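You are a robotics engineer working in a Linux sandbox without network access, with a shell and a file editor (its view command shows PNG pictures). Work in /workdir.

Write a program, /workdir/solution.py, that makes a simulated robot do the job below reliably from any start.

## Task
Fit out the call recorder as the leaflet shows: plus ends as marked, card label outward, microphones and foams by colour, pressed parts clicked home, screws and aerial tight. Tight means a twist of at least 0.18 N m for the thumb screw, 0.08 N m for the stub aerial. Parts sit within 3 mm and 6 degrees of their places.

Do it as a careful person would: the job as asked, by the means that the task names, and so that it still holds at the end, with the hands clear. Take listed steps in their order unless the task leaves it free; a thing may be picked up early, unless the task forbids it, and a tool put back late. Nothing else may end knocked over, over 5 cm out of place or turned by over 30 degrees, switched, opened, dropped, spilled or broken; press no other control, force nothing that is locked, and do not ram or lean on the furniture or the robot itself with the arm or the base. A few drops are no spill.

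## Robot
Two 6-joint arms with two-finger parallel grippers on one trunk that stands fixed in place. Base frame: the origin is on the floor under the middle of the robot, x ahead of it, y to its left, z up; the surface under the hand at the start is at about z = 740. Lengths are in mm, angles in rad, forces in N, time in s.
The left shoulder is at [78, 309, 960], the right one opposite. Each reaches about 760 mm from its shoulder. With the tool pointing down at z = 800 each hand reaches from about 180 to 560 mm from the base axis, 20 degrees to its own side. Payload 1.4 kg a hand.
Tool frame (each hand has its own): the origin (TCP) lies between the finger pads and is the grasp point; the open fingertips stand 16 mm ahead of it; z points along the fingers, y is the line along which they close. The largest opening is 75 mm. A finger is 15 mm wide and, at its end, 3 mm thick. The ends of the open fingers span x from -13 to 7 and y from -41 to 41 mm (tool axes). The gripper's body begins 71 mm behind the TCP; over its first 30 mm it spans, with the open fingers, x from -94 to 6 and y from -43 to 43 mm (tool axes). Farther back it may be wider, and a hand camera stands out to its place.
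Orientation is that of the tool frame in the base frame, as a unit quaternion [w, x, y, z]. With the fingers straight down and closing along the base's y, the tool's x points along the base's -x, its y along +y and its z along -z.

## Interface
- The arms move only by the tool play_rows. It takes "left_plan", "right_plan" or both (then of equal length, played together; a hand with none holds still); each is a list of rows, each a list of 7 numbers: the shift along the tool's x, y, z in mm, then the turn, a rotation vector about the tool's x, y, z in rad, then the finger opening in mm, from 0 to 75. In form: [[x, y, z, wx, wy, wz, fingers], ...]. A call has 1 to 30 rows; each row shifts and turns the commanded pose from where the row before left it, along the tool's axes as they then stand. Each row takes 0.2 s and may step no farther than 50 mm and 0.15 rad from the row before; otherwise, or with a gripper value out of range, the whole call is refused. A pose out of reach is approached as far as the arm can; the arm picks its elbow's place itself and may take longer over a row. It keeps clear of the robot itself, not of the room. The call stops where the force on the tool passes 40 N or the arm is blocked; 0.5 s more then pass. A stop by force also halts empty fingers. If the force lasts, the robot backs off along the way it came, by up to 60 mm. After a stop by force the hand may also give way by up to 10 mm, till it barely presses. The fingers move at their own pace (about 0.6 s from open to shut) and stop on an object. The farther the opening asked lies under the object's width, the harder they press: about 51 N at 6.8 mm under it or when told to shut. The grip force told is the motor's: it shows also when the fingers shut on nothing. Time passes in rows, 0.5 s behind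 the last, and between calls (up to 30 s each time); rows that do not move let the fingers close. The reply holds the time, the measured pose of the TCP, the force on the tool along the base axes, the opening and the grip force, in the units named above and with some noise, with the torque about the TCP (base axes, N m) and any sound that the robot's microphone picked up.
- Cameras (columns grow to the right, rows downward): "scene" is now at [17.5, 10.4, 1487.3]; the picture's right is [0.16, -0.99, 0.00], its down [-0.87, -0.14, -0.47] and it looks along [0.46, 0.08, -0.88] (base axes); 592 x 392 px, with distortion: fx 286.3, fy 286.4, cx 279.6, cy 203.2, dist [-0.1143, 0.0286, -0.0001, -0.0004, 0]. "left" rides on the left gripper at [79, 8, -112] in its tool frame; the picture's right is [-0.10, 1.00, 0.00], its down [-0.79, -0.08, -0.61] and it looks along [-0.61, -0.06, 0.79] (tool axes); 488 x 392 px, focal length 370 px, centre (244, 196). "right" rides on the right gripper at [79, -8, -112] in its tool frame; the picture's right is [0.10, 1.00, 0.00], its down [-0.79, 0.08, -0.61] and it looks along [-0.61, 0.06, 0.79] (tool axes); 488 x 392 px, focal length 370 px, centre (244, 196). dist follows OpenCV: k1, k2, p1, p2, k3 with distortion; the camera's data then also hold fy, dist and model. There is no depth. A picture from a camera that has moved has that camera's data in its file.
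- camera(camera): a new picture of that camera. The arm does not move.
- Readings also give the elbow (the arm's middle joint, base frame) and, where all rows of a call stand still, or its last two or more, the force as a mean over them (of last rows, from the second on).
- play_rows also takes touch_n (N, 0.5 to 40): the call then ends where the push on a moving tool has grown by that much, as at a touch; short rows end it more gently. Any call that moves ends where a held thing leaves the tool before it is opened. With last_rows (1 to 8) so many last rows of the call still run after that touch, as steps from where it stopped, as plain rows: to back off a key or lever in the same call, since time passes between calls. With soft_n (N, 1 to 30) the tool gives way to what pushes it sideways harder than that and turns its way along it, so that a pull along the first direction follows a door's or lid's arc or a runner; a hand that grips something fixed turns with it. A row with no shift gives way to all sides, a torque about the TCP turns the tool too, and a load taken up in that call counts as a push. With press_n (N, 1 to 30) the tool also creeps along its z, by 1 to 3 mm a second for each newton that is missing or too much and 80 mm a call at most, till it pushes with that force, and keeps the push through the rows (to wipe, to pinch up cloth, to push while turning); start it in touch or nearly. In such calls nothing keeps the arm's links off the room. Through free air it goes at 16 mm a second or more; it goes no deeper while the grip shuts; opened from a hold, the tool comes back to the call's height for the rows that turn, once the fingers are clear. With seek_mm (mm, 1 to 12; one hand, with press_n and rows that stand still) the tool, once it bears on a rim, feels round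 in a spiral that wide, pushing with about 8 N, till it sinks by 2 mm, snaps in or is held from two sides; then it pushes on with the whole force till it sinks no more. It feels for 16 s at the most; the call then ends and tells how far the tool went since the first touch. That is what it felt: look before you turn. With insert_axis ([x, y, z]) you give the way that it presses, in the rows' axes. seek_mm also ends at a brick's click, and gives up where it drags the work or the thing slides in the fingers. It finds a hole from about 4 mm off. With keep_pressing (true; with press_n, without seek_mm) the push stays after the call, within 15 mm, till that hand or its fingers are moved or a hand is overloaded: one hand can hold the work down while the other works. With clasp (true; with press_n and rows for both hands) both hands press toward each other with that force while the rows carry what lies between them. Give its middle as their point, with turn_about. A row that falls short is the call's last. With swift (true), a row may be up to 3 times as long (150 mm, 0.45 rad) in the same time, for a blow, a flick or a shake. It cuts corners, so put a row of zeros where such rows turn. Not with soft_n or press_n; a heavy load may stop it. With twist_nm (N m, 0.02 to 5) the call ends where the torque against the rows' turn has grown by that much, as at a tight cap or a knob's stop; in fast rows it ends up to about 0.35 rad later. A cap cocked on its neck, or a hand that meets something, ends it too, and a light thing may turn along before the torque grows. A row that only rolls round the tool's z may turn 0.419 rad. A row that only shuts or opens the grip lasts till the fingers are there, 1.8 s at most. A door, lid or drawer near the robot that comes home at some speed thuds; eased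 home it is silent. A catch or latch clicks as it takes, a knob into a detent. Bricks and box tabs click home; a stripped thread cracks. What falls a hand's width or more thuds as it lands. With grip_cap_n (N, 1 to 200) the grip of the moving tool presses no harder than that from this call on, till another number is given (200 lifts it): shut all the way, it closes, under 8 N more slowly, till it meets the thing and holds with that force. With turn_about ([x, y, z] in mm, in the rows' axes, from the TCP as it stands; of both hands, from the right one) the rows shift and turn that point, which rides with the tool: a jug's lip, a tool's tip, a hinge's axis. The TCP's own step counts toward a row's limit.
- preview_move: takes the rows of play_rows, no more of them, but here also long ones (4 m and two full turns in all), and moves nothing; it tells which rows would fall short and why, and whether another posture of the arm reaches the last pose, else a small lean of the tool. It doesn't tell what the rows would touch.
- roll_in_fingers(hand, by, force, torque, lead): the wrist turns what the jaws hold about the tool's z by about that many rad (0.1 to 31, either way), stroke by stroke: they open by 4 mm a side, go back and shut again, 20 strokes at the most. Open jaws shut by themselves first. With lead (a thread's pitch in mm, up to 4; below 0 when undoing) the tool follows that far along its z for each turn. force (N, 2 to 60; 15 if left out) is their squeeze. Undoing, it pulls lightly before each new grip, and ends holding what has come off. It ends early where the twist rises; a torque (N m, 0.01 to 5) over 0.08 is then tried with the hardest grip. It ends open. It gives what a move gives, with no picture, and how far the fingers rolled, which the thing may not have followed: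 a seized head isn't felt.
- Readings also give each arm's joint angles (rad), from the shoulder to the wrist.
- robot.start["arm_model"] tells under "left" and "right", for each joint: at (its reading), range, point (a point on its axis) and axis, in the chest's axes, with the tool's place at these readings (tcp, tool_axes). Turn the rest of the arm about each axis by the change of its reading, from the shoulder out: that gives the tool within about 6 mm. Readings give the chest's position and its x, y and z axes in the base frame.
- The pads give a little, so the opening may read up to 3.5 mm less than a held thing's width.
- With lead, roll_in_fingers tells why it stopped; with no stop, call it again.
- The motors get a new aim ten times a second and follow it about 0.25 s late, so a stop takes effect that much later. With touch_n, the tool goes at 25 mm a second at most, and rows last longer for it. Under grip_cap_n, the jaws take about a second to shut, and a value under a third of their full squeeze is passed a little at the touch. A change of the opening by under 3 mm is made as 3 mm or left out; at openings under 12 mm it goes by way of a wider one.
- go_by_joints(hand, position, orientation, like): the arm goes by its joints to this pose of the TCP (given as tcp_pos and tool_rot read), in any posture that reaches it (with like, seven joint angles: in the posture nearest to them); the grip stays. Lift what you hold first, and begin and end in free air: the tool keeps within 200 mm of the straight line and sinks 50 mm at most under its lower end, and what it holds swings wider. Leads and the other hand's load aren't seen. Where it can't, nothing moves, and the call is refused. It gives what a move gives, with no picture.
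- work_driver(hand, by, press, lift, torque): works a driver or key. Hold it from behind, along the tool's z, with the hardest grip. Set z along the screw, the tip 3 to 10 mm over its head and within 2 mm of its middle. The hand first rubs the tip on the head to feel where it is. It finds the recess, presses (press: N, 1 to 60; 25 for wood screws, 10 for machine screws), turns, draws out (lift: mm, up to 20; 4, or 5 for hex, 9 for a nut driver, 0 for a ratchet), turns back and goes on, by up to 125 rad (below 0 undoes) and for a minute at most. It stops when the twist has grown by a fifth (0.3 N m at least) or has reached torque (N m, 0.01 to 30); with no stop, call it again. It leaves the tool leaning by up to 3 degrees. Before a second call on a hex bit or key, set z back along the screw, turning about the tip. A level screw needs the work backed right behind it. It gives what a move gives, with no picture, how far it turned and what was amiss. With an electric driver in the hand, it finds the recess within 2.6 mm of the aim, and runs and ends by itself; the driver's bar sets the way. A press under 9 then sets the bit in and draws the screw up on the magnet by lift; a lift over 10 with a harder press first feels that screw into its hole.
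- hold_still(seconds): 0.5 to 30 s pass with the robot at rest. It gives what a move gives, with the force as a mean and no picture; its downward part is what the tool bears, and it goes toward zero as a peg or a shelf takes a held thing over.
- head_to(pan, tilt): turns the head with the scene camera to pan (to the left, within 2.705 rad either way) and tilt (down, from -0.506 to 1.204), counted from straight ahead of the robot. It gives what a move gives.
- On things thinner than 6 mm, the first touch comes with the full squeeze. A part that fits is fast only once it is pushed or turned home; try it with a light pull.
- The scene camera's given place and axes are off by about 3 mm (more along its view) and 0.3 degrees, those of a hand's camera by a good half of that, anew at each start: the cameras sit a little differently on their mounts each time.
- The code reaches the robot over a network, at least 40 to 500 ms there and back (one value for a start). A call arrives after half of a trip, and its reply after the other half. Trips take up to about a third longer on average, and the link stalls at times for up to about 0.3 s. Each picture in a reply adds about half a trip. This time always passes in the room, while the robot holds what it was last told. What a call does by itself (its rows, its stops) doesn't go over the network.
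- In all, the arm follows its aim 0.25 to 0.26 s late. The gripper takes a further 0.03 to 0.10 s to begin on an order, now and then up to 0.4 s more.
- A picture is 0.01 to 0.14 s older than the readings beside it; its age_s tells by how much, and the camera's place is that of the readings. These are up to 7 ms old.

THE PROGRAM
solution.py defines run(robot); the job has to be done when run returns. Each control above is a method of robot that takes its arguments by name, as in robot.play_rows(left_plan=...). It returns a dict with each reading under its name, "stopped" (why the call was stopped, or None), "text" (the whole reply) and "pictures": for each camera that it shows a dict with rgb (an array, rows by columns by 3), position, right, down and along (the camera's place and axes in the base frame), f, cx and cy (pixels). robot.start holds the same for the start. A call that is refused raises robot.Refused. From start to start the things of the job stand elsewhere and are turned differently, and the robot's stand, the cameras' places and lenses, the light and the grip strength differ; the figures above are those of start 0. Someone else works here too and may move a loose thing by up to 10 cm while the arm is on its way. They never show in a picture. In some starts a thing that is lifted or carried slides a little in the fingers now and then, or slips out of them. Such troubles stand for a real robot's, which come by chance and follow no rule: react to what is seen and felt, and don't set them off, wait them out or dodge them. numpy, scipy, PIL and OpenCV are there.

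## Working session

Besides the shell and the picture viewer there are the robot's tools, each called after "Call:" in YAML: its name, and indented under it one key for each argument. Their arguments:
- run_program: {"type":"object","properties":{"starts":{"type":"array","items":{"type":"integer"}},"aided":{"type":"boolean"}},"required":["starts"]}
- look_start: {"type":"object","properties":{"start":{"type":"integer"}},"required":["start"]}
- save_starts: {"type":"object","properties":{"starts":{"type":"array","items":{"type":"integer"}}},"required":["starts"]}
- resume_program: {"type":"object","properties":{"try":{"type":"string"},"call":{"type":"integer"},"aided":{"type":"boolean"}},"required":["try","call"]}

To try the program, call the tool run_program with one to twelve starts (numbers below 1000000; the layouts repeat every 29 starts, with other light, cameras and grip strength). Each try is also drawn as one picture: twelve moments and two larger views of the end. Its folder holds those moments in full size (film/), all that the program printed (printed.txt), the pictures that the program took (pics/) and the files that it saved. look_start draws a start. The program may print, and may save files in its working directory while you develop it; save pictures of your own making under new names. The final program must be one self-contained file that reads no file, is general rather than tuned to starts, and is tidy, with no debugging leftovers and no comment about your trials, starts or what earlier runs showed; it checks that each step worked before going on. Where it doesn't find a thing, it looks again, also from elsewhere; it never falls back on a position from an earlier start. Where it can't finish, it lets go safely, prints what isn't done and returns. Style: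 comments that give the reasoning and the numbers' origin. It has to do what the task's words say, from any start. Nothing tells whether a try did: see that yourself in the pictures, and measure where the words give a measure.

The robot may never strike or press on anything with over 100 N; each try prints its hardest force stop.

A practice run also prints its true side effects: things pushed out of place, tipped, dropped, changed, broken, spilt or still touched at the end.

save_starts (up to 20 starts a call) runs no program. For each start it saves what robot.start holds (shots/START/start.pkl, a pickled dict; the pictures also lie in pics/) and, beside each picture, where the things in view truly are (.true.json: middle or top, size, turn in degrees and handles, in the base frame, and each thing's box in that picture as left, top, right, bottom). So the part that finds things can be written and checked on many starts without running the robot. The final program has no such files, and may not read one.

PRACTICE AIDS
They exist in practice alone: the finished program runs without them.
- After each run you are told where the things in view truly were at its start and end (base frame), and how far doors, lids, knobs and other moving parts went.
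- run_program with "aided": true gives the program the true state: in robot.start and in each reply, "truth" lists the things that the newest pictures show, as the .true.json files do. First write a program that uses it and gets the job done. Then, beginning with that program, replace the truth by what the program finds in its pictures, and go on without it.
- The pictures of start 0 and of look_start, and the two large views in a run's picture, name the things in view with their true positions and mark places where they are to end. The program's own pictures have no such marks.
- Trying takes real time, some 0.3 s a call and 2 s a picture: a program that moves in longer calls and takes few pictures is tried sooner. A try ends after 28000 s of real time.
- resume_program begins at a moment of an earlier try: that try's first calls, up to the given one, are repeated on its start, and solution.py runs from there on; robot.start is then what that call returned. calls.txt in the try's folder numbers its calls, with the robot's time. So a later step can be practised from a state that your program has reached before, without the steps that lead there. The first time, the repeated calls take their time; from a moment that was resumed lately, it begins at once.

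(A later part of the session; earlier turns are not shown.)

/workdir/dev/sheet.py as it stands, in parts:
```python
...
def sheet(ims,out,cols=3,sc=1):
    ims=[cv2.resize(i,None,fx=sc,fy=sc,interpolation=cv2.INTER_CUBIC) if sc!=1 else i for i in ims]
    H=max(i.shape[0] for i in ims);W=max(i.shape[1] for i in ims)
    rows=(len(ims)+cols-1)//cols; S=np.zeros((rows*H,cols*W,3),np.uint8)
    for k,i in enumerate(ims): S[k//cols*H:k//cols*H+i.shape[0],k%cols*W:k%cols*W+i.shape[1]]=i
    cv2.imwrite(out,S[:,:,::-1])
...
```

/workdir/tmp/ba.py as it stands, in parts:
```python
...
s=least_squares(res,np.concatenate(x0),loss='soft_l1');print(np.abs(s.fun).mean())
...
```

```bash
cd /workdir; cat solution.py dev/ba.py dev/dv.py dev/sheet.py dev/base0.py
```

```text
import sys; sys.path.insert(0,'/workdir/dev')
from p4_arm import *
import pickle
np.set_printoptions(precision=2,suppress=True,linewidth=170)
def run(robot):
    A={h:Arm(robot,h) for h in('left','right')};rng=np.random.default_rng(2);shots=[]
    def shot(a,tag):
        r=robot.camera(camera=a.name);P=dict(r['pictures'][a.name]);P.update(cam=a.name,tag=tag,truth=r.get('truth'),q=a.q.copy(),width=a.width);shots.append(P)
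    def go(a,q,ob):
        for up in(0,60,120,180):
            m=[a.solve(shift(0,0,up)@a.tool(x),0.02) for x in(a.q,q)]
            if any(x is None for x in m): continue
            path=[a.q]+m+[q];P=[x+(y-x)*t for x,y in zip(path,path[1:]) for t in np.linspace(0,1,int(np.abs(y-x).max()/.08)+2)[1:]]
            if min(ob.clearance(a.balls(x)) for x in P)>18: a.follow(P,3);return True
    for a in A.values():
        a.resync();print('sync',(a.motors-a.aim)*1e3,a.reply['text'][-200:])
        go(a,a.solve(shift(230,a.side*480,1000)@turn(Z*a.side*.8)@DOWN),Obstacles([]))
    r=robot.camera(camera='scene');truth=r['truth'];shots.append(dict(r['pictures']['scene'],cam='scene',tag='clear',truth=truth))
    sol=[]
    for t in truth:
        s=np.array(t['size'])/2
        if t['tilt']>1 and t['name']!='recorder cell': s=np.array([s.max(),s.max(),15])
        sol.append((shift(t['centre'])@turn(Z*np.radians(t['yaw'])),s,False))
    ob=Obstacles(sol+[(shift(900,0,900),(80,250,200),False)])
    for h,a in A.items():
        home=a.q.copy()
        for t in truth:
            n=t['name'];c=np.array(t['centre'])
            if (c[1]>0)!=(h=='left') and n!='recorder case': continue
            big=t['size'][0]>100;k=0
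            for it in range(3000):
                T=turn(Z*rng.uniform(-3.14,3.14))@turn(Y*rng.uniform(0,.8))@turn(Z*rng.uniform(-3.14,3.14))@DOWN
                C=T@a.mount;d=C[:3,:3]@unit([0,-.15,1]);T[:3,3]=c-d*(rng.uniform(250,330) if big else rng.uniform(165,200+it/20))-C[:3,3]
                q=a.solve(T,.12)
                if q is None or d[2]>-.3 or ob.clearance(a.balls(q))<30 or not go(a,q,ob): continue
                if n=='recorder case':
                    for j in range(3):
                        Tt=shift(rng.uniform(-3,3,3))@a.tool();t0=a.reply['t'];g=a.trim(Tt,.4);print('trim',g,round(a.reply['t']-t0,1),a.tool()[:3,3]-Tt[:3,3],np.degrees(gap(Tt,a.tool())[3:]))
                shot(a,n);k+=1
                if k==(2 if n=='recorder cell' else 4): break
        go(a,home,ob)
    pickle.dump(shots,open('shots.pkl','wb'))
from dv import *
import gm
def bundle(data,build,G,free,rounds=4,fitf=True,posefree=True,reach=(4,3,2.5,2.5),ctx=lambda d:[]):
    """data: dicts with view,T,key ; joint fit of model params, per-view pose and per-key focal"""
    G=dict(G);keys=sorted({d['key'] for d in data})
    for it in range(rounds):
        m=build(G);ms=[build({**G,k:G[k]+0.01}) for k in free];n=len(free)+len(keys)
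        H=np.eye(n)*0.02;g=np.zeros(n);keep=[];sups=[]
        for d in data:
            v=d['view'];o=Outline(v,[(m,d['T'])]+ctx(d),0,most=900);o.search(reach[min(it,len(reach)-1)]);P=v.pose
            if o.count<10: continue
            x,sup,C=settle([o],lambda x:[inv(P)@d['T']@nudge(x)],np.zeros(6),d.get('spread',[8]*3+[.05]*3),NARROW);d['T']=d['T']@nudge(x)
            L=inv(P)@d['T'];now=o.offsets(L);miss,w=o.match(now,1.5 if it<rounds-2 else 0.8);sups.append(sup[0])
            Jp=np.array([(o.offsets(L@nudge(e))-now)/e.sum() for e in np.diag([1e-3]*3+[1e-5]*3)]).T
            Jg=np.zeros((o.count,n))
            for k,mk in enumerate(ms): o.lay_on(mk);Jg[:,k]=(o.offsets(L)-now)/0.01
            o.lay_on(m)
            if fitf: v.f+=.01;Jg[:,len(free)+keys.index(d['key'])]=(o.offsets(L)-now)/.01;v.f-=.01
            A=np.linalg.inv(Jp.T@(Jp*w[:,None])+np.diag(np.array(d.get('spread',[8]*3+[.05]*3),float)**-2));Bm=Jp.T@(Jg*w[:,None])
            H+=Jg.T@(Jg*w[:,None])-Bm.T@A@Bm;g+=Jg.T@(w*miss)-Bm.T@A@(Jp.T@(w*miss));keep.append((d,A,Bm));d['o']=o
        dx=-np.linalg.solve(H,g)
        for k,name in enumerate(free): G[name]=float(G[name]+np.clip(dx[k],-2,2))
        for d,A,Bm in keep:
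            d['view'].f+=dx[len(free)+keys.index(d['key'])];d['T']=d['T']@nudge(-A@Bm@dx)
        print('round',it,round(np.mean(sups),3))
    print({k:round(G[k],2) for k in free});print({d['key']:round(float(d['view'].f),1) for d in data})
    return G
"""dev helpers"""
import pickle,sys,time
from p3_vision import *
from sheet import sheet
np.set_printoptions(precision=3,suppress=True,linewidth=170)
MOUNT={'left':shift(78.8,7.85,-112.25)@turn((-0.4962,-0.5475,1.6018)),'right':shift(78.95,-7.55,-112.8)@turn((-0.5335,-0.4838,1.4157))}
def campose(P):
    return frame(P['right'],P['along'],P['position'])
def gain_of(rgb):
    a=rgb.reshape(-1,3).astype(np.float32);s=a.sum(1)+1
    k=(s>250)&(abs((a[:,0]-a[:,2])/s-0.09)<0.06)
    return MAT/np.median(a[k],0)
def overlay(view,outs,Ts=None,sc=2,gamma=0.7):
    im=cv2.resize((255*np.clip(view.rgb/230,0,1)**gamma).astype(np.uint8),None,fx=sc,fy=sc,interpolation=cv2.INTER_CUBIC)
    for k,o in enumerate(outs):
        d=o.offsets(Ts[k]) if Ts is not None else np.zeros(o.count)
        w=o.match(d,0.8)[1] if hasattr(o,'found') else np.ones(o.count)
        for uv,ww in zip(o.uv+o.normal*d[:,None],w):
            u,v=np.rint((uv+.5)*sc-.5).astype(int); im[max(v-1,0):v+1,max(u-1,0):u+1]=(0,255,255) if ww>.5 else (255,0,255)
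    return im
import sys,pickle,cv2,numpy as np
def sheet(ims,out,cols=3,sc=1):
    ims=[cv2.resize(i,None,fx=sc,fy=sc,interpolation=cv2.INTER_CUBIC) if sc!=1 else i for i in ims]
    H=max(i.shape[0] for i in ims);W=max(i.shape[1] for i in ims)
    rows=(len(ims)+cols-1)//cols; S=np.zeros((rows*H,cols*W,3),np.uint8)
    for k,i in enumerate(ims): S[k//cols*H:k//cols*H+i.shape[0],k%cols*W:k%cols*W+i.shape[1]]=i
    cv2.imwrite(out,S[:,:,::-1])
if __name__=='__main__':
    S=pickle.load(open(sys.argv[1]+'/shots.pkl','rb')); idx=[int(x) for x in sys.argv[2].split(',')]
    sheet([S[i]['rgb'][::-1,::-1].copy() if S[i]['cam']!='scene' and len(sys.argv)>5 else S[i]['rgb'] for i in idx],'/workdir/tmp/a.png',int(sys.argv[3]),float(sys.argv[4]))
import numpy as np, cv2, pickle, time, os, sys
from scipy.spatial.transform import Rotation as Ro
np.set_printoptions(precision=3,suppress=True,linewidth=160)
def rv(v): return Ro.from_rotvec(np.asarray(v,float)).as_matrix()
def quat2R(q): return Ro.from_quat([q[1],q[2],q[3],q[0]]).as_matrix()
def R2quat(R):
    q=Ro.from_matrix(R).as_quat(); return [float(q[3]),float(q[0]),float(q[1]),float(q[2])]
def unit(v): v=np.asarray(v,float); return v/np.linalg.norm(v)
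DOWN=np.diag([-1.,1,-1])
def Rz(a): return rv([0,0,a])
def Ry(a): return rv([0,a,0])
def Rx(a): return rv([a,0,0])
SIDE={'left':1,'right':-1}
LO=np.array([-2.583,-1.536,0.035-np.pi/2,-1.536-np.pi/2,-1.536,-2.059]);HI=np.array([2.583,2.059,3.054-np.pi/2,1.536-np.pi/2,1.536,2.059])
def canon(h,q):
    s=SIDE[h]; return np.array([-s*q[0],q[1],q[3]-np.pi/2,q[4]-np.pi/2,s*(q[5]-np.pi/2),s*q[6]])
def uncanon(h,a):
    s=SIDE[h]; return [float(x) for x in (-s*a[0],a[1],0,a[2]+np.pi/2,a[3]+np.pi/2,s*a[4]+np.pi/2,s*a[5])]
def fk(h,a):
    R=Rz(a[0]);p=np.array([60,300.*SIDE[h],960])+R@[20,0,0]
    R=R@Ry(a[1]);p=p+R@[0,0,264]
    R=R@Ry(a[2]);p=p+R@[245,0,60]
    R=R@Ry(a[3]);p=p+R@[0,0,-74]
    R=R@Rx(a[4])@Rz(a[5])@DOWN
    return p+R@[44,0,166.3],R
def ik(h,p,R):
    W=p-R@[44,0,166.3]-[60,300.*SIDE[h],960]
    th=np.arctan2(W[1],W[0]); M=Rz(-th)@R@DOWN
    a5=np.arcsin(np.clip(-M[1,2],-1,1)); pit=np.arctan2(M[0,2],M[2,2]); a6=np.arctan2(M[1,0],M[1,1])
    x=np.hypot(W[0],W[1])-20+74*np.sin(pit); z=W[2]+74*np.cos(pit)
    L2=np.hypot(245,60); c=(x*x+z*z-264**2-L2**2)/(2*264*L2)
    if abs(c)>1: return None
    e=np.arccos(c); a2=np.arctan2(x,z)-np.arctan2(L2*np.sin(e),264+L2*c); a3=e-np.arctan2(245,60)
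    a=np.array([th,a2,a3,pit-a2-a3,a5,a6])
    return a if np.all(a>LO) and np.all(a<HI) else None
CAM={'left':np.array([79,8,-112.2]),'right':np.array([79,-7.6,-112.8])}
class Bot:
    def __init__(s,robot):
        s.r=robot; s.last=robot.start; s.cmd={h:s.pose(h) for h in SIDE}; s.grip={h:75. for h in SIDE}; s.shots=[]
        s.mount={}
        for h in SIDE:
            if h in robot.start.get('pictures',{}):
                c=robot.start['pictures'][h];p,R=s.pose(h)
                s.mount[h]=(R.T@(c['position']-p),R.T@np.array([c['right'],c['down'],c['along']]).T)
    def pose(s,h): return np.array(s.last[h+'_tcp_pos']),quat2R(s.last[h+'_tool_rot'])
    def q(s,h): return canon(h,s.last[h+'_joint angles'])
    def rows(s,h,poses,grip=None,**k):
        if grip is not None: s.grip[h]=grip
        for i in range(0,len(poses),30):
            rows=[];p0,R0=s.cmd[h]
            for p,R in poses[i:i+30]:
                rows.append([*map(float,R0.T@(p-p0)),*map(float,Ro.from_matrix(R0.T@R).as_rotvec()),float(s.grip[h])]);p0,R0=p,R
            s.last=s.r.play_rows(**{h+'_plan':rows},**k); s.cmd[h]=(p0,R0)
            if s.last['stopped']: print('STOP',s.last['stopped']); s.cmd[h]=s.pose(h); return False
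        return True
    def line(s,h,p,R,step=40,**k):
        p0,R0=s.cmd[h];w=Ro.from_matrix(R0.T@R).as_rotvec();p=np.array(p,float)
        n=int(max(np.linalg.norm(p-p0)/step,np.linalg.norm(w)/0.14))+1
        return s.rows(h,[(p0+(p-p0)*t,R0@rv(w*t)) for t in np.arange(1,n+1)/n],**k)
    def joint(s,h,p,R,**k):
        a0=ik(h,*s.cmd[h]); a0=s.q(h) if a0 is None else a0; a1=ik(h,np.array(p,float),R)
        assert a1 is not None,('no ik',p)
        n=2
        while True:
            P=[fk(h,a0+(a1-a0)*t) for t in np.arange(n+1)/n]
            if all(np.linalg.norm(a[0]-b[0])<42 and Ro.from_matrix(a[1].T@b[1]).magnitude()<0.14 for a,b in zip(P,P[1:])): break
            n+=1
        return s.rows(h,P[1:],**k)
    def view(s,h,target,d,dist,roll=0,lim=None):
        """tool pose whose camera looks at target along d; best roll"""
        pc,Rc=s.mount[h]; d=unit(d); best=None
        for r in np.arange(-np.pi,np.pi,0.1):
            x=unit(np.cross(d,[0.001,0,1.]) if abs(d[2])<0.999 else [0,-1,0]); C=np.array([x,np.cross(d,x),d]).T@Rz(r)
            R=C@Rc.T; p=np.array(target)-d*dist-R@pc; a=ik(h,p,R)
            if a is None or p[2]<(lim or 840): continue
            sc=np.min(np.minimum(a-LO,HI-a).clip(0,0.3))-0.3*R[2,2]
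            if best is None or sc>best[0]: best=(sc,p,R)
        return best and best[1:]
    def shot(s,c,tag=''):
        r=s.r.camera(camera=c); P=dict(r['pictures'][c]); P['truth']=r.get('truth'); P['tag']=tag;P['cam']=c
        P['read']={k:v for k,v in s.last.items() if k not in('pictures','text','truth')}
        s.shots.append(P); pickle.dump(s.shots,open('shots.pkl','wb')); return P
    def err(s,h):
        p,R=s.pose(h);pc,Rc=s.cmd[h]
        return p-pc,np.degrees(Ro.from_matrix(R@Rc.T).as_rotvec())
HULL=np.array([[x,y,z] for x in(-100,10) for y in(-65,65) for z in(-71,-150)]+[[x,y,z] for x in(60,115) for y in(-35,35) for z in(-90,-145)]+[[x,y,16] for x in(-13,7) for y in(-41,41)],float)
def lowest(p,R): return (HULL@R.T+p)[:,2].min()
def safe_joint(b,h,p,R,zmin,**k):
    """joint move, raised where the hand would dip under zmin"""
    a0=ik(h,*b.cmd[h]);a1=ik(h,np.array(p,float),R)
    for up in (0,40,80,120):
        m0=ik(h,b.cmd[h][0]+[0,0,up],b.cmd[h][1]);m1=ik(h,np.array(p)+[0,0,up],R)
        if m0 is None or m1 is None: continue
        if all(lowest(*fk(h,m0+(m1-m0)*t))>zmin for t in np.linspace(0,1,12)):
            if up: b.line(h,*fk(h,m0))
            b.joint(h,*fk(h,m1),**k)
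            if up: b.line(h,p,R)
            b.rows(h,[b.cmd[h]]*3)
            return True
    return False
```

View /workdir/start0/pics/000_scene.png

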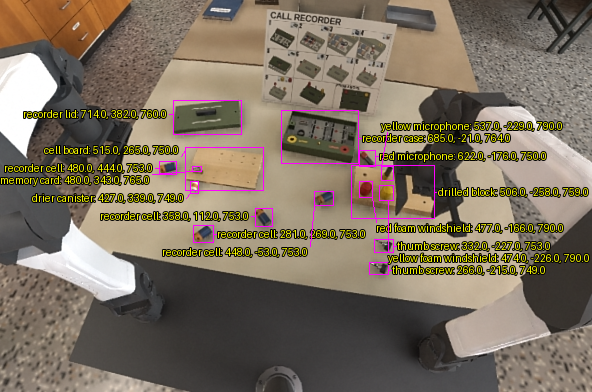

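```bash
cd /workdir; ls runs/008_start16 runs/008_start16/pics | head -40; cat tmp/cal1.py tmp/cal2.py; python3 -c "
import pickle
S=pickle.load(open('runs/008_start16/shots.pkl','rb'))
print([(i,s['cam'][0],s['tag']) for i,s in enumerate(S)])
for t in S[0]['truth']: print(t)
"
```

```text
runs/008_start16:
calls.txt
film
film.png
pics
printed.txt
shots.pkl
solution.py

runs/008_start16/pics:
000_left.json
000_left.png
000_right.json
000_right.png
000_scene.json
000_scene.png
006_scene.json
006_scene.png
021_left.json
021_left.png
038_left.json
038_left.png
054_left.json
054_left.png
070_left.json
070_left.png
073_left.json
073_left.png
076_left.json
076_left.png
079_left.json
079_left.png
081_left.json
081_left.png
084_left.json
084_left.png
086_left.json
086_left.png
090_left.json
090_left.png
import sys; sys.path.insert(0,'/workdir/dev')
from dv import *
import gm
case=gm.case(gm.G);F={s:gm.finger(gm.G,s) for s in(-1,1)};B=gm.body()
def robot(h,w,M=None):
    M=inv(MOUNT[h] if M is None else M);return [(F[s],M@shift(0,s*w/2,0)) for s in(-1,1)]+[(B,M)]
def locate(view,mesh,T,reach=44):
    base=view.pose.copy();res=[]
    cands=[]
    for roll in(-.05,0,.05):
        view.pose=base@turn((0,0,roll));o=Outline(view,[(mesh,T)],0,reach)
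        cands+=[(sc,roll,d) for sc,d in o.slide(reach,2)]
    for sc,roll,d in sorted(cands,key=lambda c:-c[0])[:3]:
        view.pose=base@turn((0,0,roll))@turn((d[1]/view.f,-d[0]/view.f,0))
        for bl,r in((WIDE,8),(WIDE[2:],5),(NARROW,3)):
            o=Outline(view,[(mesh,T)],0);o.search(r);P=view.pose
            x,sup,C=settle([o],lambda x:[inv(P@nudge(x))@T],np.zeros(6),[8]*3+[.05]*3,bl);view.pose=P@nudge(x)
        res.append((sup[0],view.pose,o))
    res.sort(key=lambda r:-r[0]);view.pose=res[0][1]
    return res[0][0],res[0][2]
if __name__=='__main__':
  out=[];ims=[]
  for run in sys.argv[1:]:
    S=pickle.load(open(f'runs/{run}/shots.pkl','rb'))
    t=[t for t in S[0]['truth'] if t['name']=='recorder case'][0];T=shift(*t['centre'][:2],740)@turn((0,0,np.radians(t['yaw'])))
    gain={P['cam']:gain_of(P['rgb']) for P in S[::-1] if P['tag']=='fing'}
    for i,P in enumerate(S):
        if P['tag']!='case': continue
        t0=time.time();h=P['cam']
        v=View(P['rgb']*gain[h].astype(np.float32),P['f'],(P['cx']-.5,P['cy']-.5),campose(P));v.robot=robot(h,75)
        sup,o=locate(v,case,T)
        D=v.pose@inv(campose(P))
        print(run,i,h,round(sup,2),o.count,np.degrees(rotvec(D)).round(1),(v.pose[:3,3]-P['position']).round(1),round(time.time()-t0,1))
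        out.append(dict(run=run,i=i,view=v,T=T,sup=sup,P=P));ims.append(overlay(v,[o],[inv(v.pose)@T]))
  pickle.dump(out,open('tmp/cal1.pkl','wb'));sheet([ims[k] for k in(0,3,24,30)],'tmp/a.png',2)
import sys; sys.path.insert(0,'/workdir/dev')
from ba import *
D=pickle.load(open('tmp/cal1.pkl','rb'))
for d in D: d['key']=d['run']+d['P']['cam'];d['T0']=d['T'].copy()
free='W wall dy t floor bx by bz bw bin hr sx sy sr shr px0 px1 py0 py1 pl pw rx ry rz rro rri cx cy cz sl sw c0 c1 postx posty postz postl postt studr z0 slit'.split()
G=bundle(D,gm.case,gm.G,free,7)
pickle.dump((G,D),open('tmp/cal2.pkl','wb'))
[(0, 's', 'clear'), (1, 'l', 'recorder case'), (2, 'l', 'recorder case'), (3, 'l', 'recorder case'), (4, 'l', 'recorder case'), (5, 'l', 'drier canister'), (6, 'l', 'drier canister'), (7, 'l', 'drier canister'), (8, 'l', 'drier canister'), (9, 'l', 'recorder lid'), (10, 'l', 'recorder lid'), (11, 'l', 'recorder lid'), (12, 'l', 'recorder lid'), (13, 'l', 'recorder cell'), (14, 'l', 'recorder cell'), (15, 'l', 'recorder cell'), (16, 'l', 'recorder cell'), (17, 'l', 'recorder cell'), (18, 'l', 'recorder cell'), (19, 'l', 'memory card'), (20, 'l', 'memory card'), (21, 'l', 'memory card'), (22, 'l', 'memory card'), (23, 'r', 'recorder case'), (24, 'r', 'recorder case'), (25, 'r', 'recorder case'), (26, 'r', 'recorder case'), (27, 'r', 'recorder cell'), (28, 'r', 'recorder cell'), (29, 'r', 'thumb screw'), (30, 'r', 'thumb screw'), (31, 'r', 'thumb screw'), (32, 'r', 'thumb screw'), (33, 'r', 'thumb screw'), (34, 'r', 'thumb screw'), (35, 'r', 'thumb screw'), (36, 'r', 'thumb screw'), (37, 'r', 'stub aerial'), (38, 'r', 'stub aerial'), (39, 'r', 'stub aerial'), (40, 'r', 'stub aerial'), (41, 'r', 'red microphone'), (42, 'r', 'red microphone'), (43, 'r', 'red microphone'),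 (44, 'r', 'red microphone'), (45, 'r', 'yellow microphone'), (46, 'r', 'yellow microphone'), (47, 'r', 'yellow microphone'), (48, 'r', 'yellow microphone'), (49, 'r', 'red foam windshield'), (50, 'r', 'red foam windshield'), (51, 'r', 'red foam windshield'), (52, 'r', 'red foam windshield'), (53, 'r', 'yellow foam windshield'), (54, 'r', 'yellow foam windshield'), (55, 'r', 'yellow foam windshield'), (56, 'r', 'yellow foam windshield'), (57, 'r', 'drilled block'), (58, 'r', 'drilled block'), (59, 'r', 'drilled block'), (60, 'r', 'drilled block')]
{'name': 'recorder case', 'centre': [528.0, -6.0, 764.0], 'size': [230.0, 162.0, 49.0], 'yaw': -89.0, 'tilt': 0, 'foot_top_z': [740.0, 789.0]}
{'name': 'drier canister', 'centre': [575.0, 297.0, 764.0], 'size': [19.0, 19.0, 30.0], 'yaw': 158.0, 'tilt': 0, 'foot_top_z': [749.0, 779.0]}
{'name': 'recorder lid', 'centre': [723.0, 128.0, 760.0], 'size': [230.0, 120.0, 41.0], 'yaw': 99.0, 'tilt': 0, 'foot_top_z': [740.0, 781.0]}
{'name': 'recorder cell', 'centre': [387.0, -57.0, 753.0], 'size': [48.0, 26.0, 26.0], 'yaw': -79.0, 'tilt': 0, 'foot_top_z': [740.0, 766.0]}
{'name': 'recorder cell', 'centre': [406.0, 303.0, 753.0], 'size': [48.0, 26.0, 26.0], 'yaw': -73.0, 'tilt': 0, 'foot_top_z': [740.0, 766.0]}
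{'name': 'recorder cell', 'centre': [481.0, 451.0, 753.0], 'size': [48.0, 26.0, 26.0], 'yaw': -169.0, 'tilt': 0, 'foot_top_z': [740.0, 766.0]}
{'name': 'recorder cell', 'centre': [679.0, 298.0, 753.0], 'size': [48.0, 26.0, 26.0], 'yaw': -150.0, 'tilt': 0, 'foot_top_z': [740.0, 766.0]}
{'name': 'memory card', 'centre': [485.0, 371.0, 765.0], 'size': [24.0, 2.0, 32.0], 'yaw': -92.0, 'tilt': 0, 'foot_top_z': [749.0, 781.0]}
{'name': 'thumb screw', 'centre': [470.0, -310.0, 770.0], 'size': [25.0, 25.0, 46.0], 'yaw': -92.0, 'tilt': 0, 'foot_top_z': [747.0, 793.0]}
{'name': 'thumb screw', 'centre': [382.0, -355.0, 753.0], 'size': [25.0, 25.0, 46.0], 'yaw': -178.0, 'tilt': 90, 'foot_top_z': [740.0, 765.0]}
{'name': 'stub aerial', 'centre': [530.0, -358.0, 804.0], 'size': [21.0, 21.0, 69.0], 'yaw': -92.0, 'tilt': 0, 'foot_top_z': [770.0, 839.0]}
{'name': 'red microphone', 'centre': [615.0, -189.0, 750.0], 'size': [21.0, 21.0, 65.0], 'yaw': -155.0, 'tilt': 94, 'foot_top_z': [736.0, 765.0]}
{'name': 'yellow microphone', 'centre': [532.0, -253.0, 790.0], 'size': [21.0, 21.0, 65.0], 'yaw': -92.0, 'tilt': 0, 'foot_top_z': [758.0, 823.0]}
{'name': 'red foam windshield', 'centre': [471.0, -190.0, 790.0], 'size': [32.0, 32.0, 40.0], 'yaw': -92.0, 'tilt': 0, 'foot_top_z': [770.0, 810.0]}
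{'name': 'yellow foam windshield', 'centre': [469.0, -250.0, 790.0], 'size': [32.0, 32.0, 40.0], 'yaw': -92.0, 'tilt': 0, 'foot_top_z': [770.0, 810.0]}
{'name': 'drilled block', 'centre': [501.0, -281.0, 759.0], 'size': [240.0, 120.0, 38.0], 'yaw': -92.0, 'tilt': 0, 'foot_top_z': [740.0, 778.0]}
```

```bash
cd /workdir; python3 dev/sheet.py runs/008_start16 5,6,7,8,9,10,11,12,13,14,15,16 4 1; cp tmp/a.png tmp/s1.png; python3 dev/sheet.py runs/008_start16 19,20,21,22,29,30,31,32,33,34,35,36 4 1; cp tmp/a.png tmp/s2.png;  python3 dev/sheet.py runs/008_start16 37,38,39,40,41,42,43,44,45,46,57,58 4 1; cp tmp/a.png tmp/s3.png; rm tmp/cal1.pkl
```

```text
(no output)
```

View /workdir/tmp/s1.png

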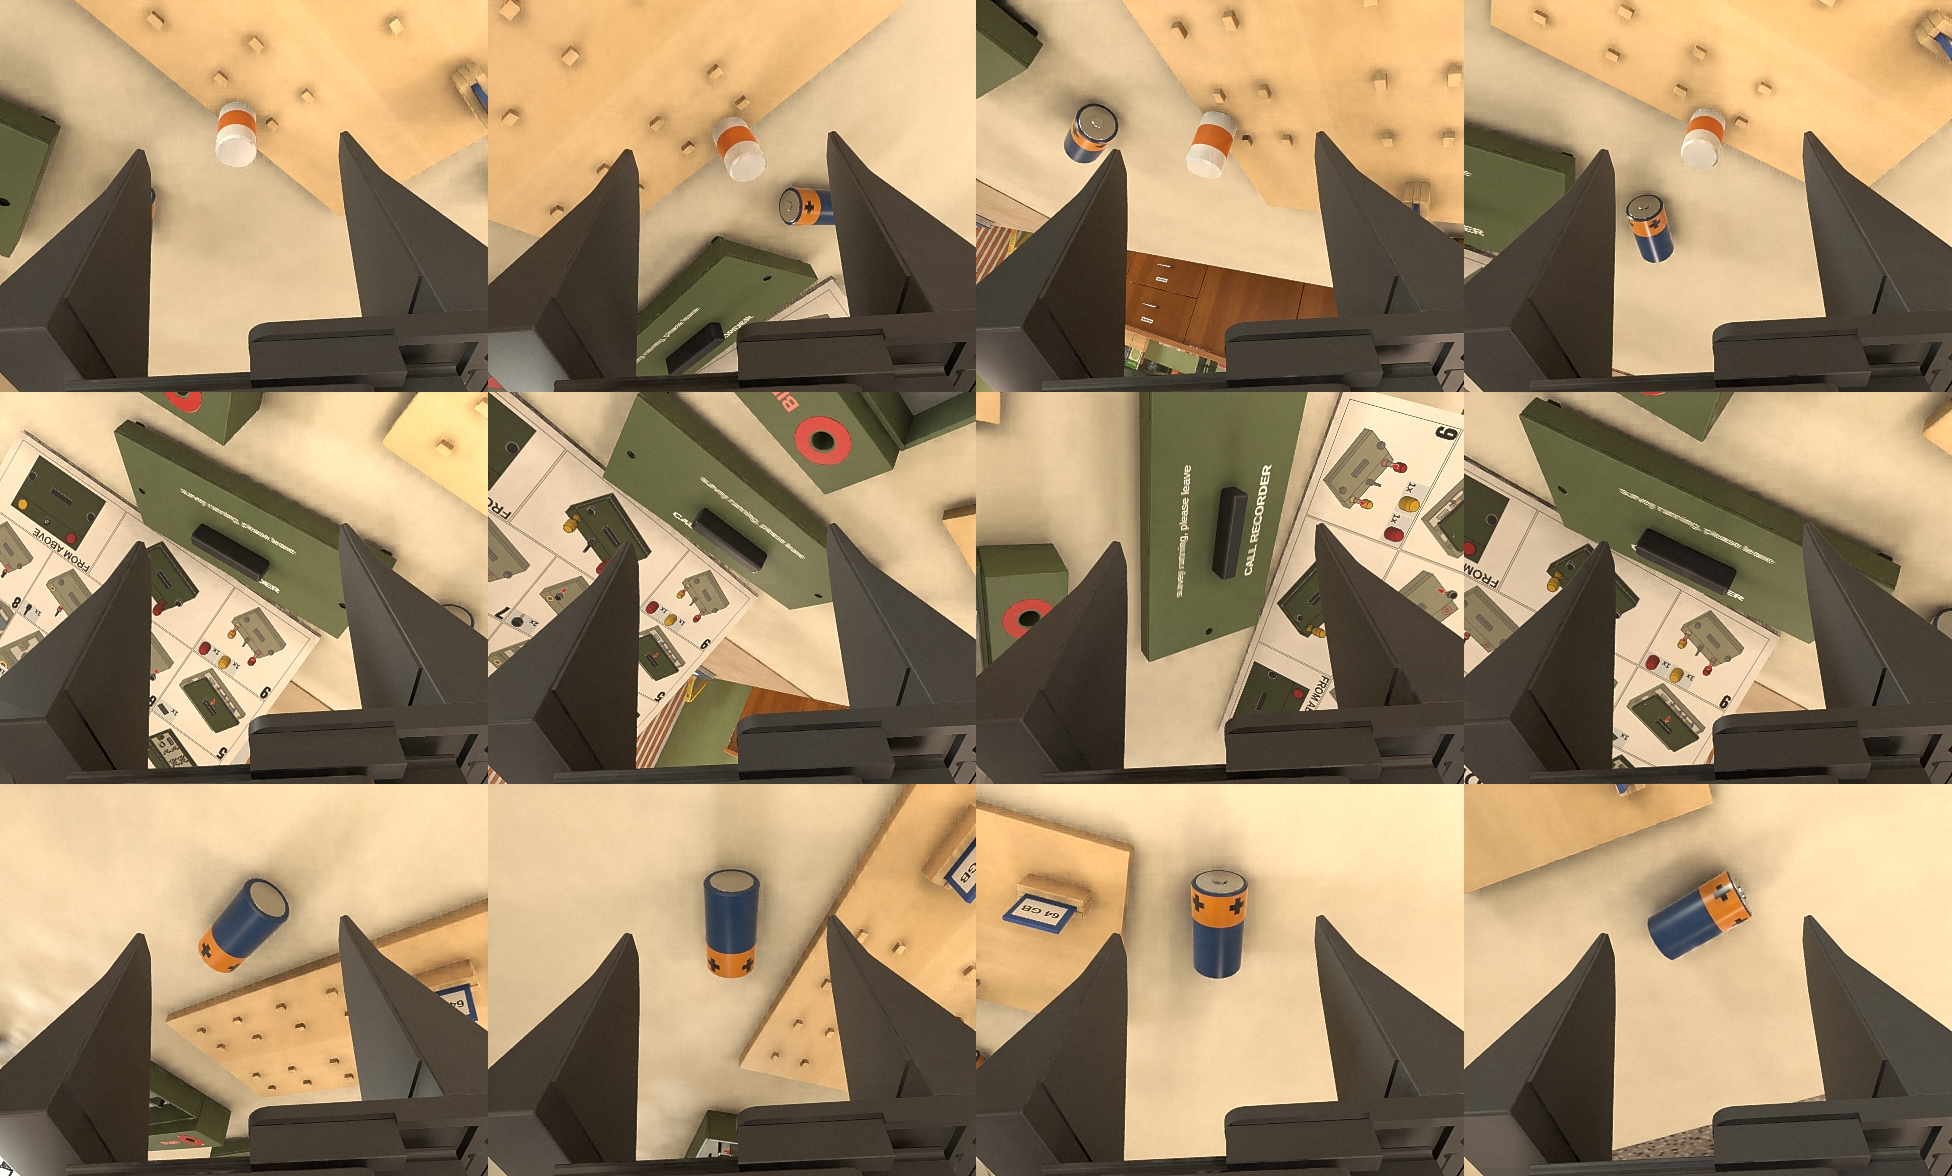

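View /workdir/tmp/s2.png

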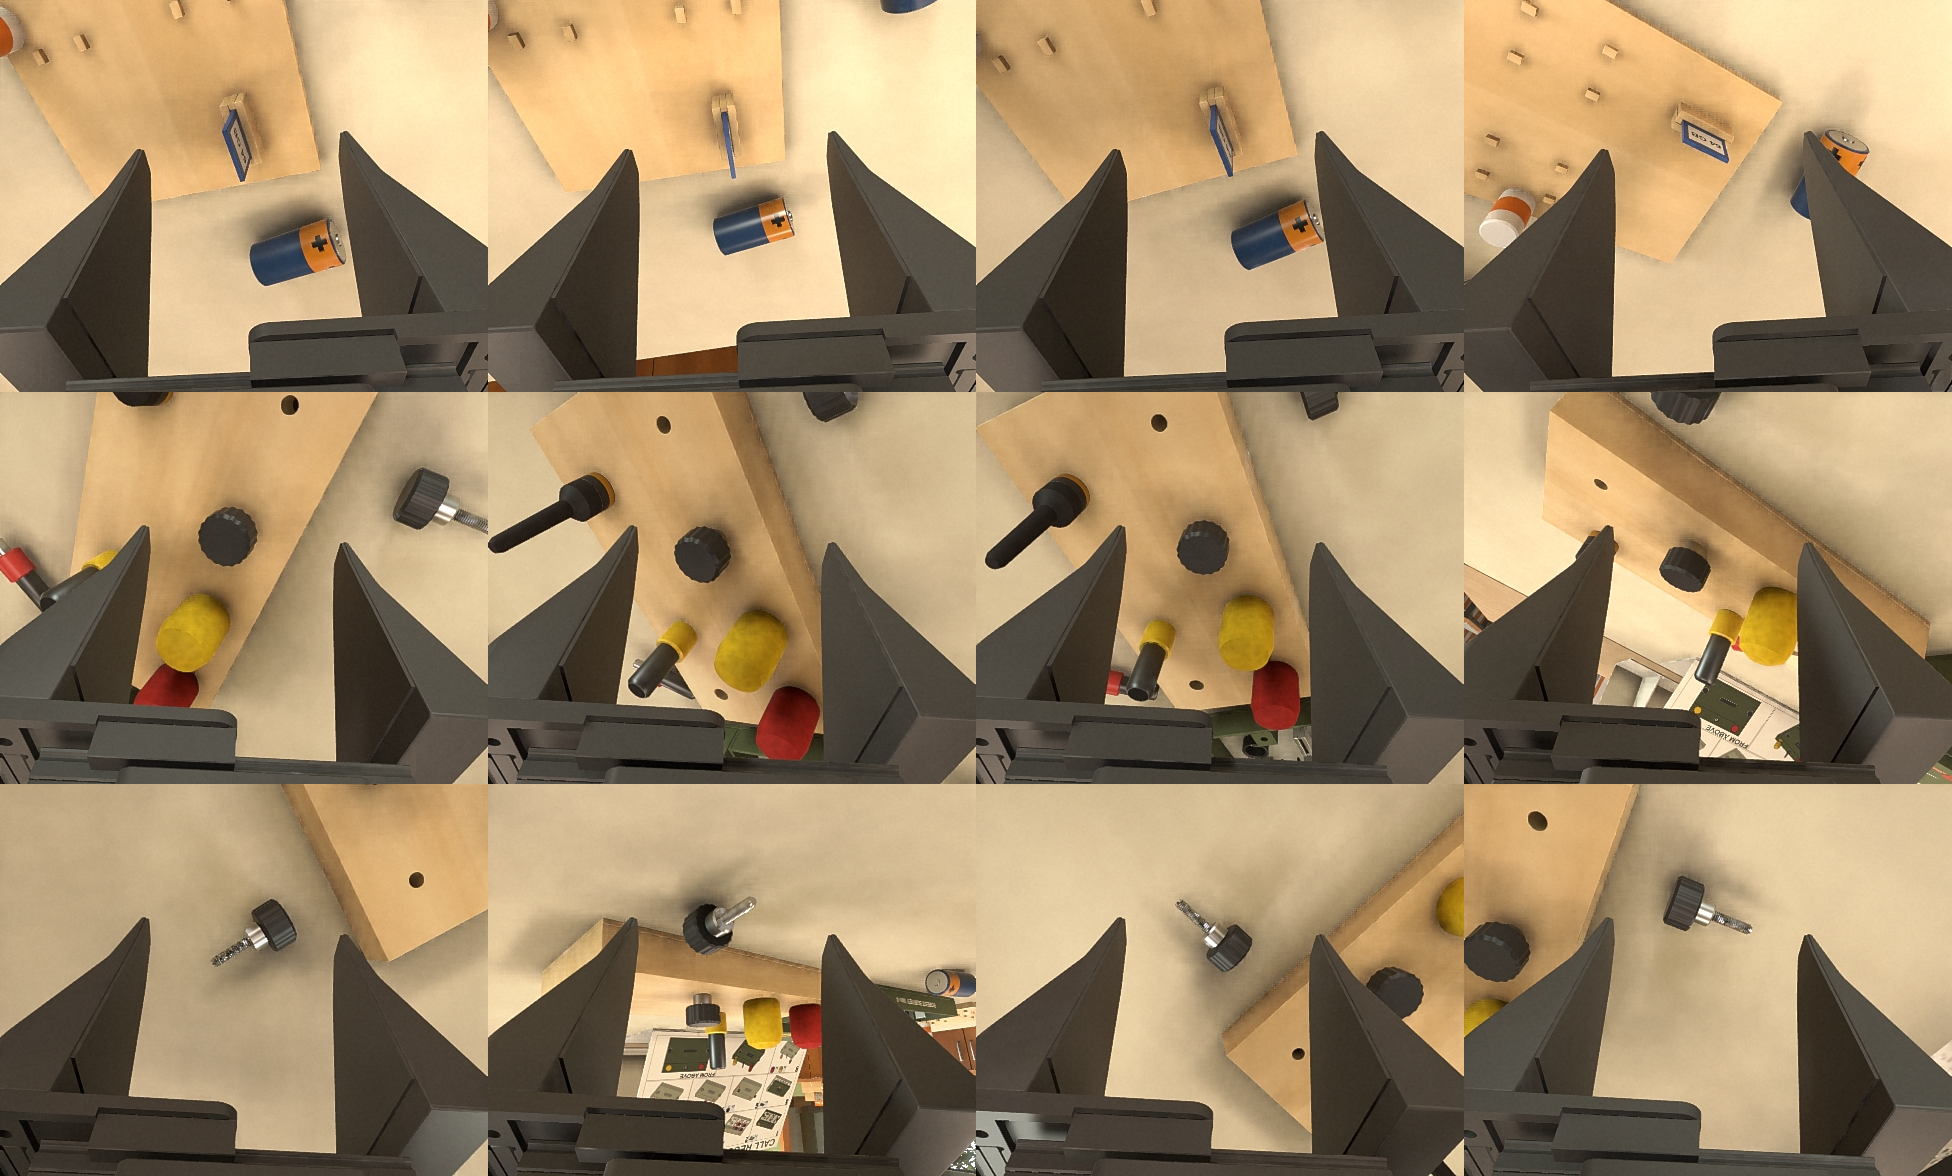

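View /workdir/tmp/s3.png

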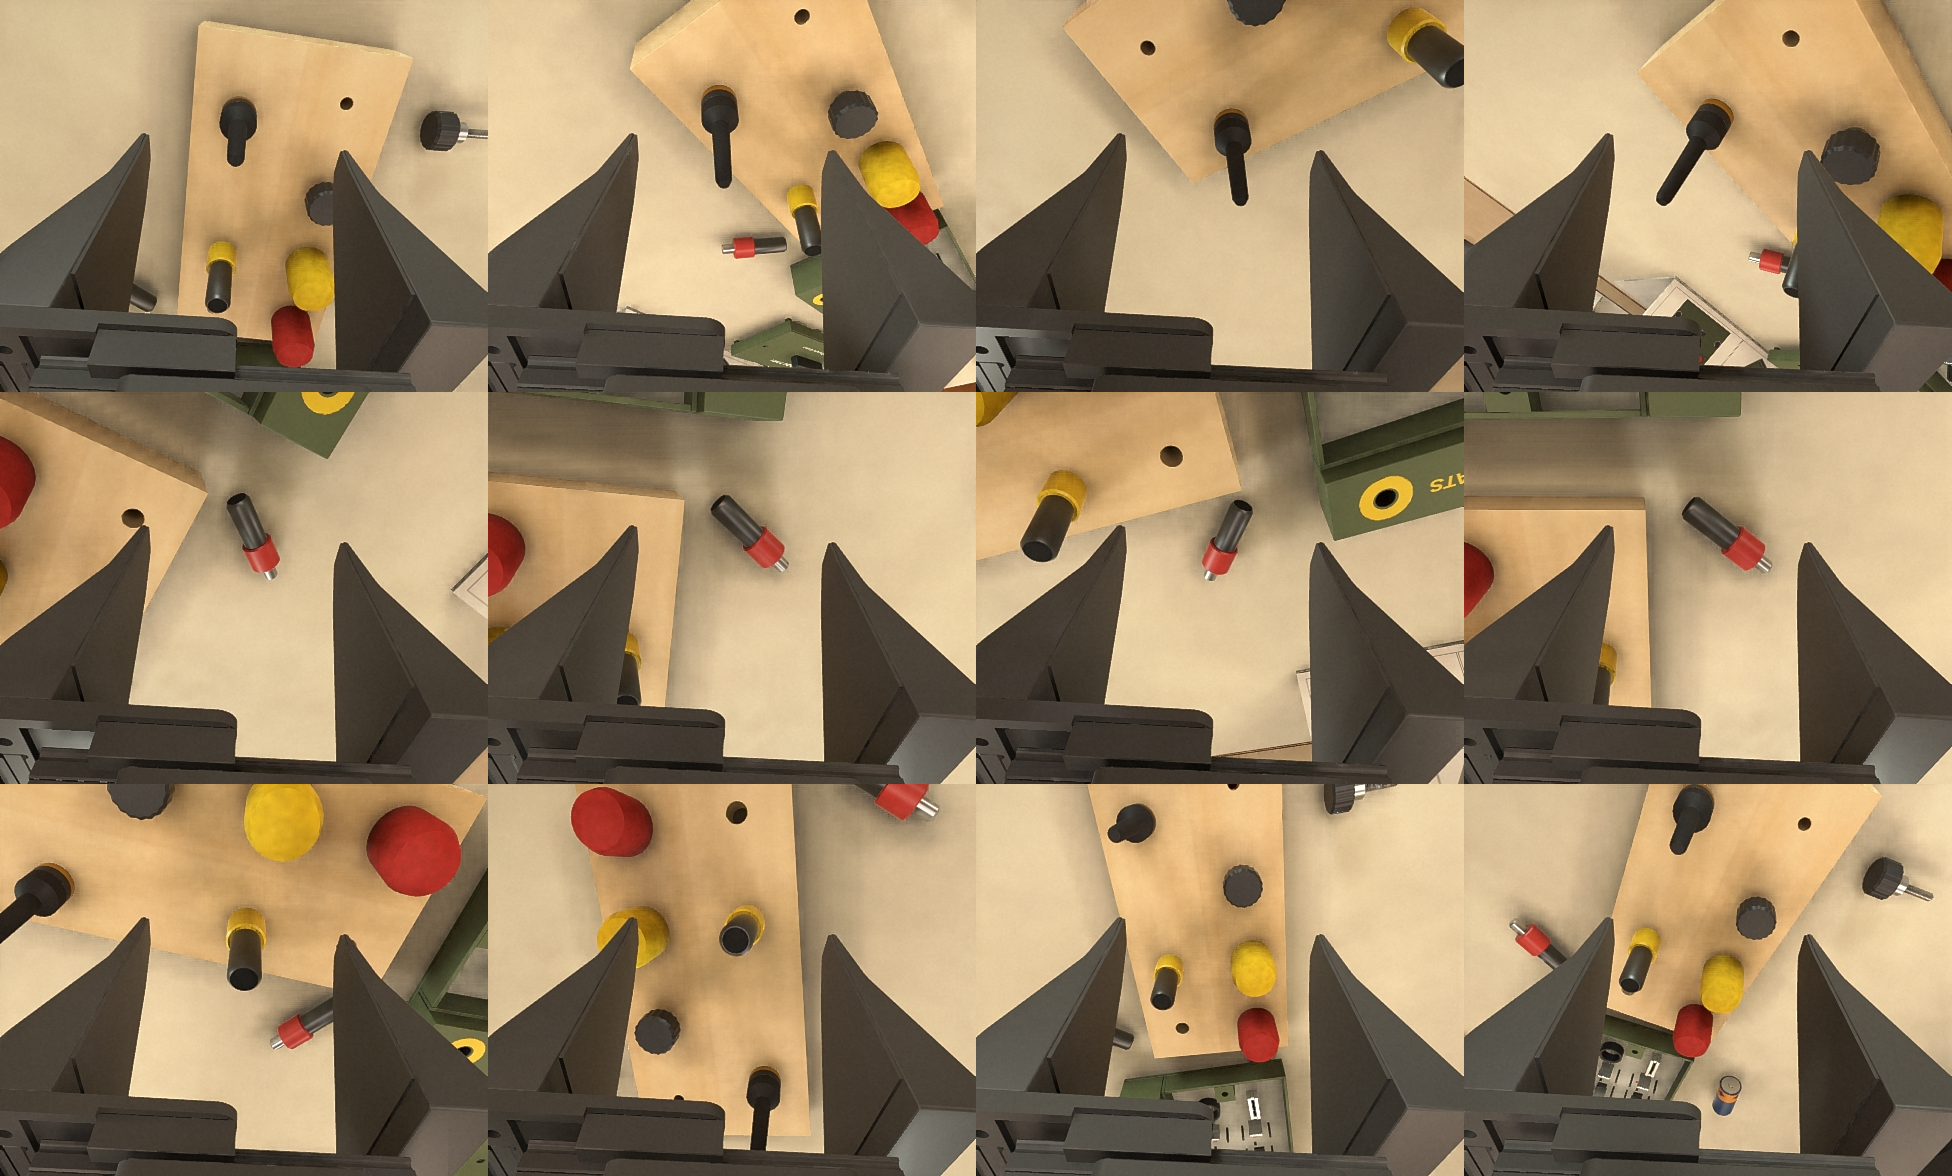

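```bash
cd /workdir; cat > tmp/crop.py <<'E'
import sys; sys.path.insert(0,'/workdir/dev')
from dv import *
S=pickle.load(open('runs/008_start16/shots.pkl','rb'))
C=[(7,235,145,50),(6,252,148,50),(16,235,130,65),(15,243,140,65),(22,240,135,50),(19,238,135,55),(36,245,120,55),(34,230,140,50),(30,60,115,72),(44,265,140,55),(45,245,165,50),(30,260,260,55)]
ims=[]
for i,u,v,r in C:
    im=S[i]['rgb'][max(v-r,0):v+r,max(u-r,0):u+r];im=(255*(im/255.)**.8).astype(np.uint8)
    ims.append(cv2.resize(im,(400,400),interpolation=cv2.INTER_CUBIC))
sheet(ims,'tmp/a.png',4)
ims=[cv2.resize((255*(S[i]['rgb'][a:b,c:d]/255.)**.55).astype(np.uint8),None,fx=3,fy=3,interpolation=cv2.INTER_CUBIC) for i,a,b,c,d in((9,10,250,100,410),(12,0,240,40,350),(11,40,280,100,410),(10,0,240,90,400))]
sheet(ims,'tmp/b.png',2)
E
python3 tmp/crop.py
```

```text
(no output)
```

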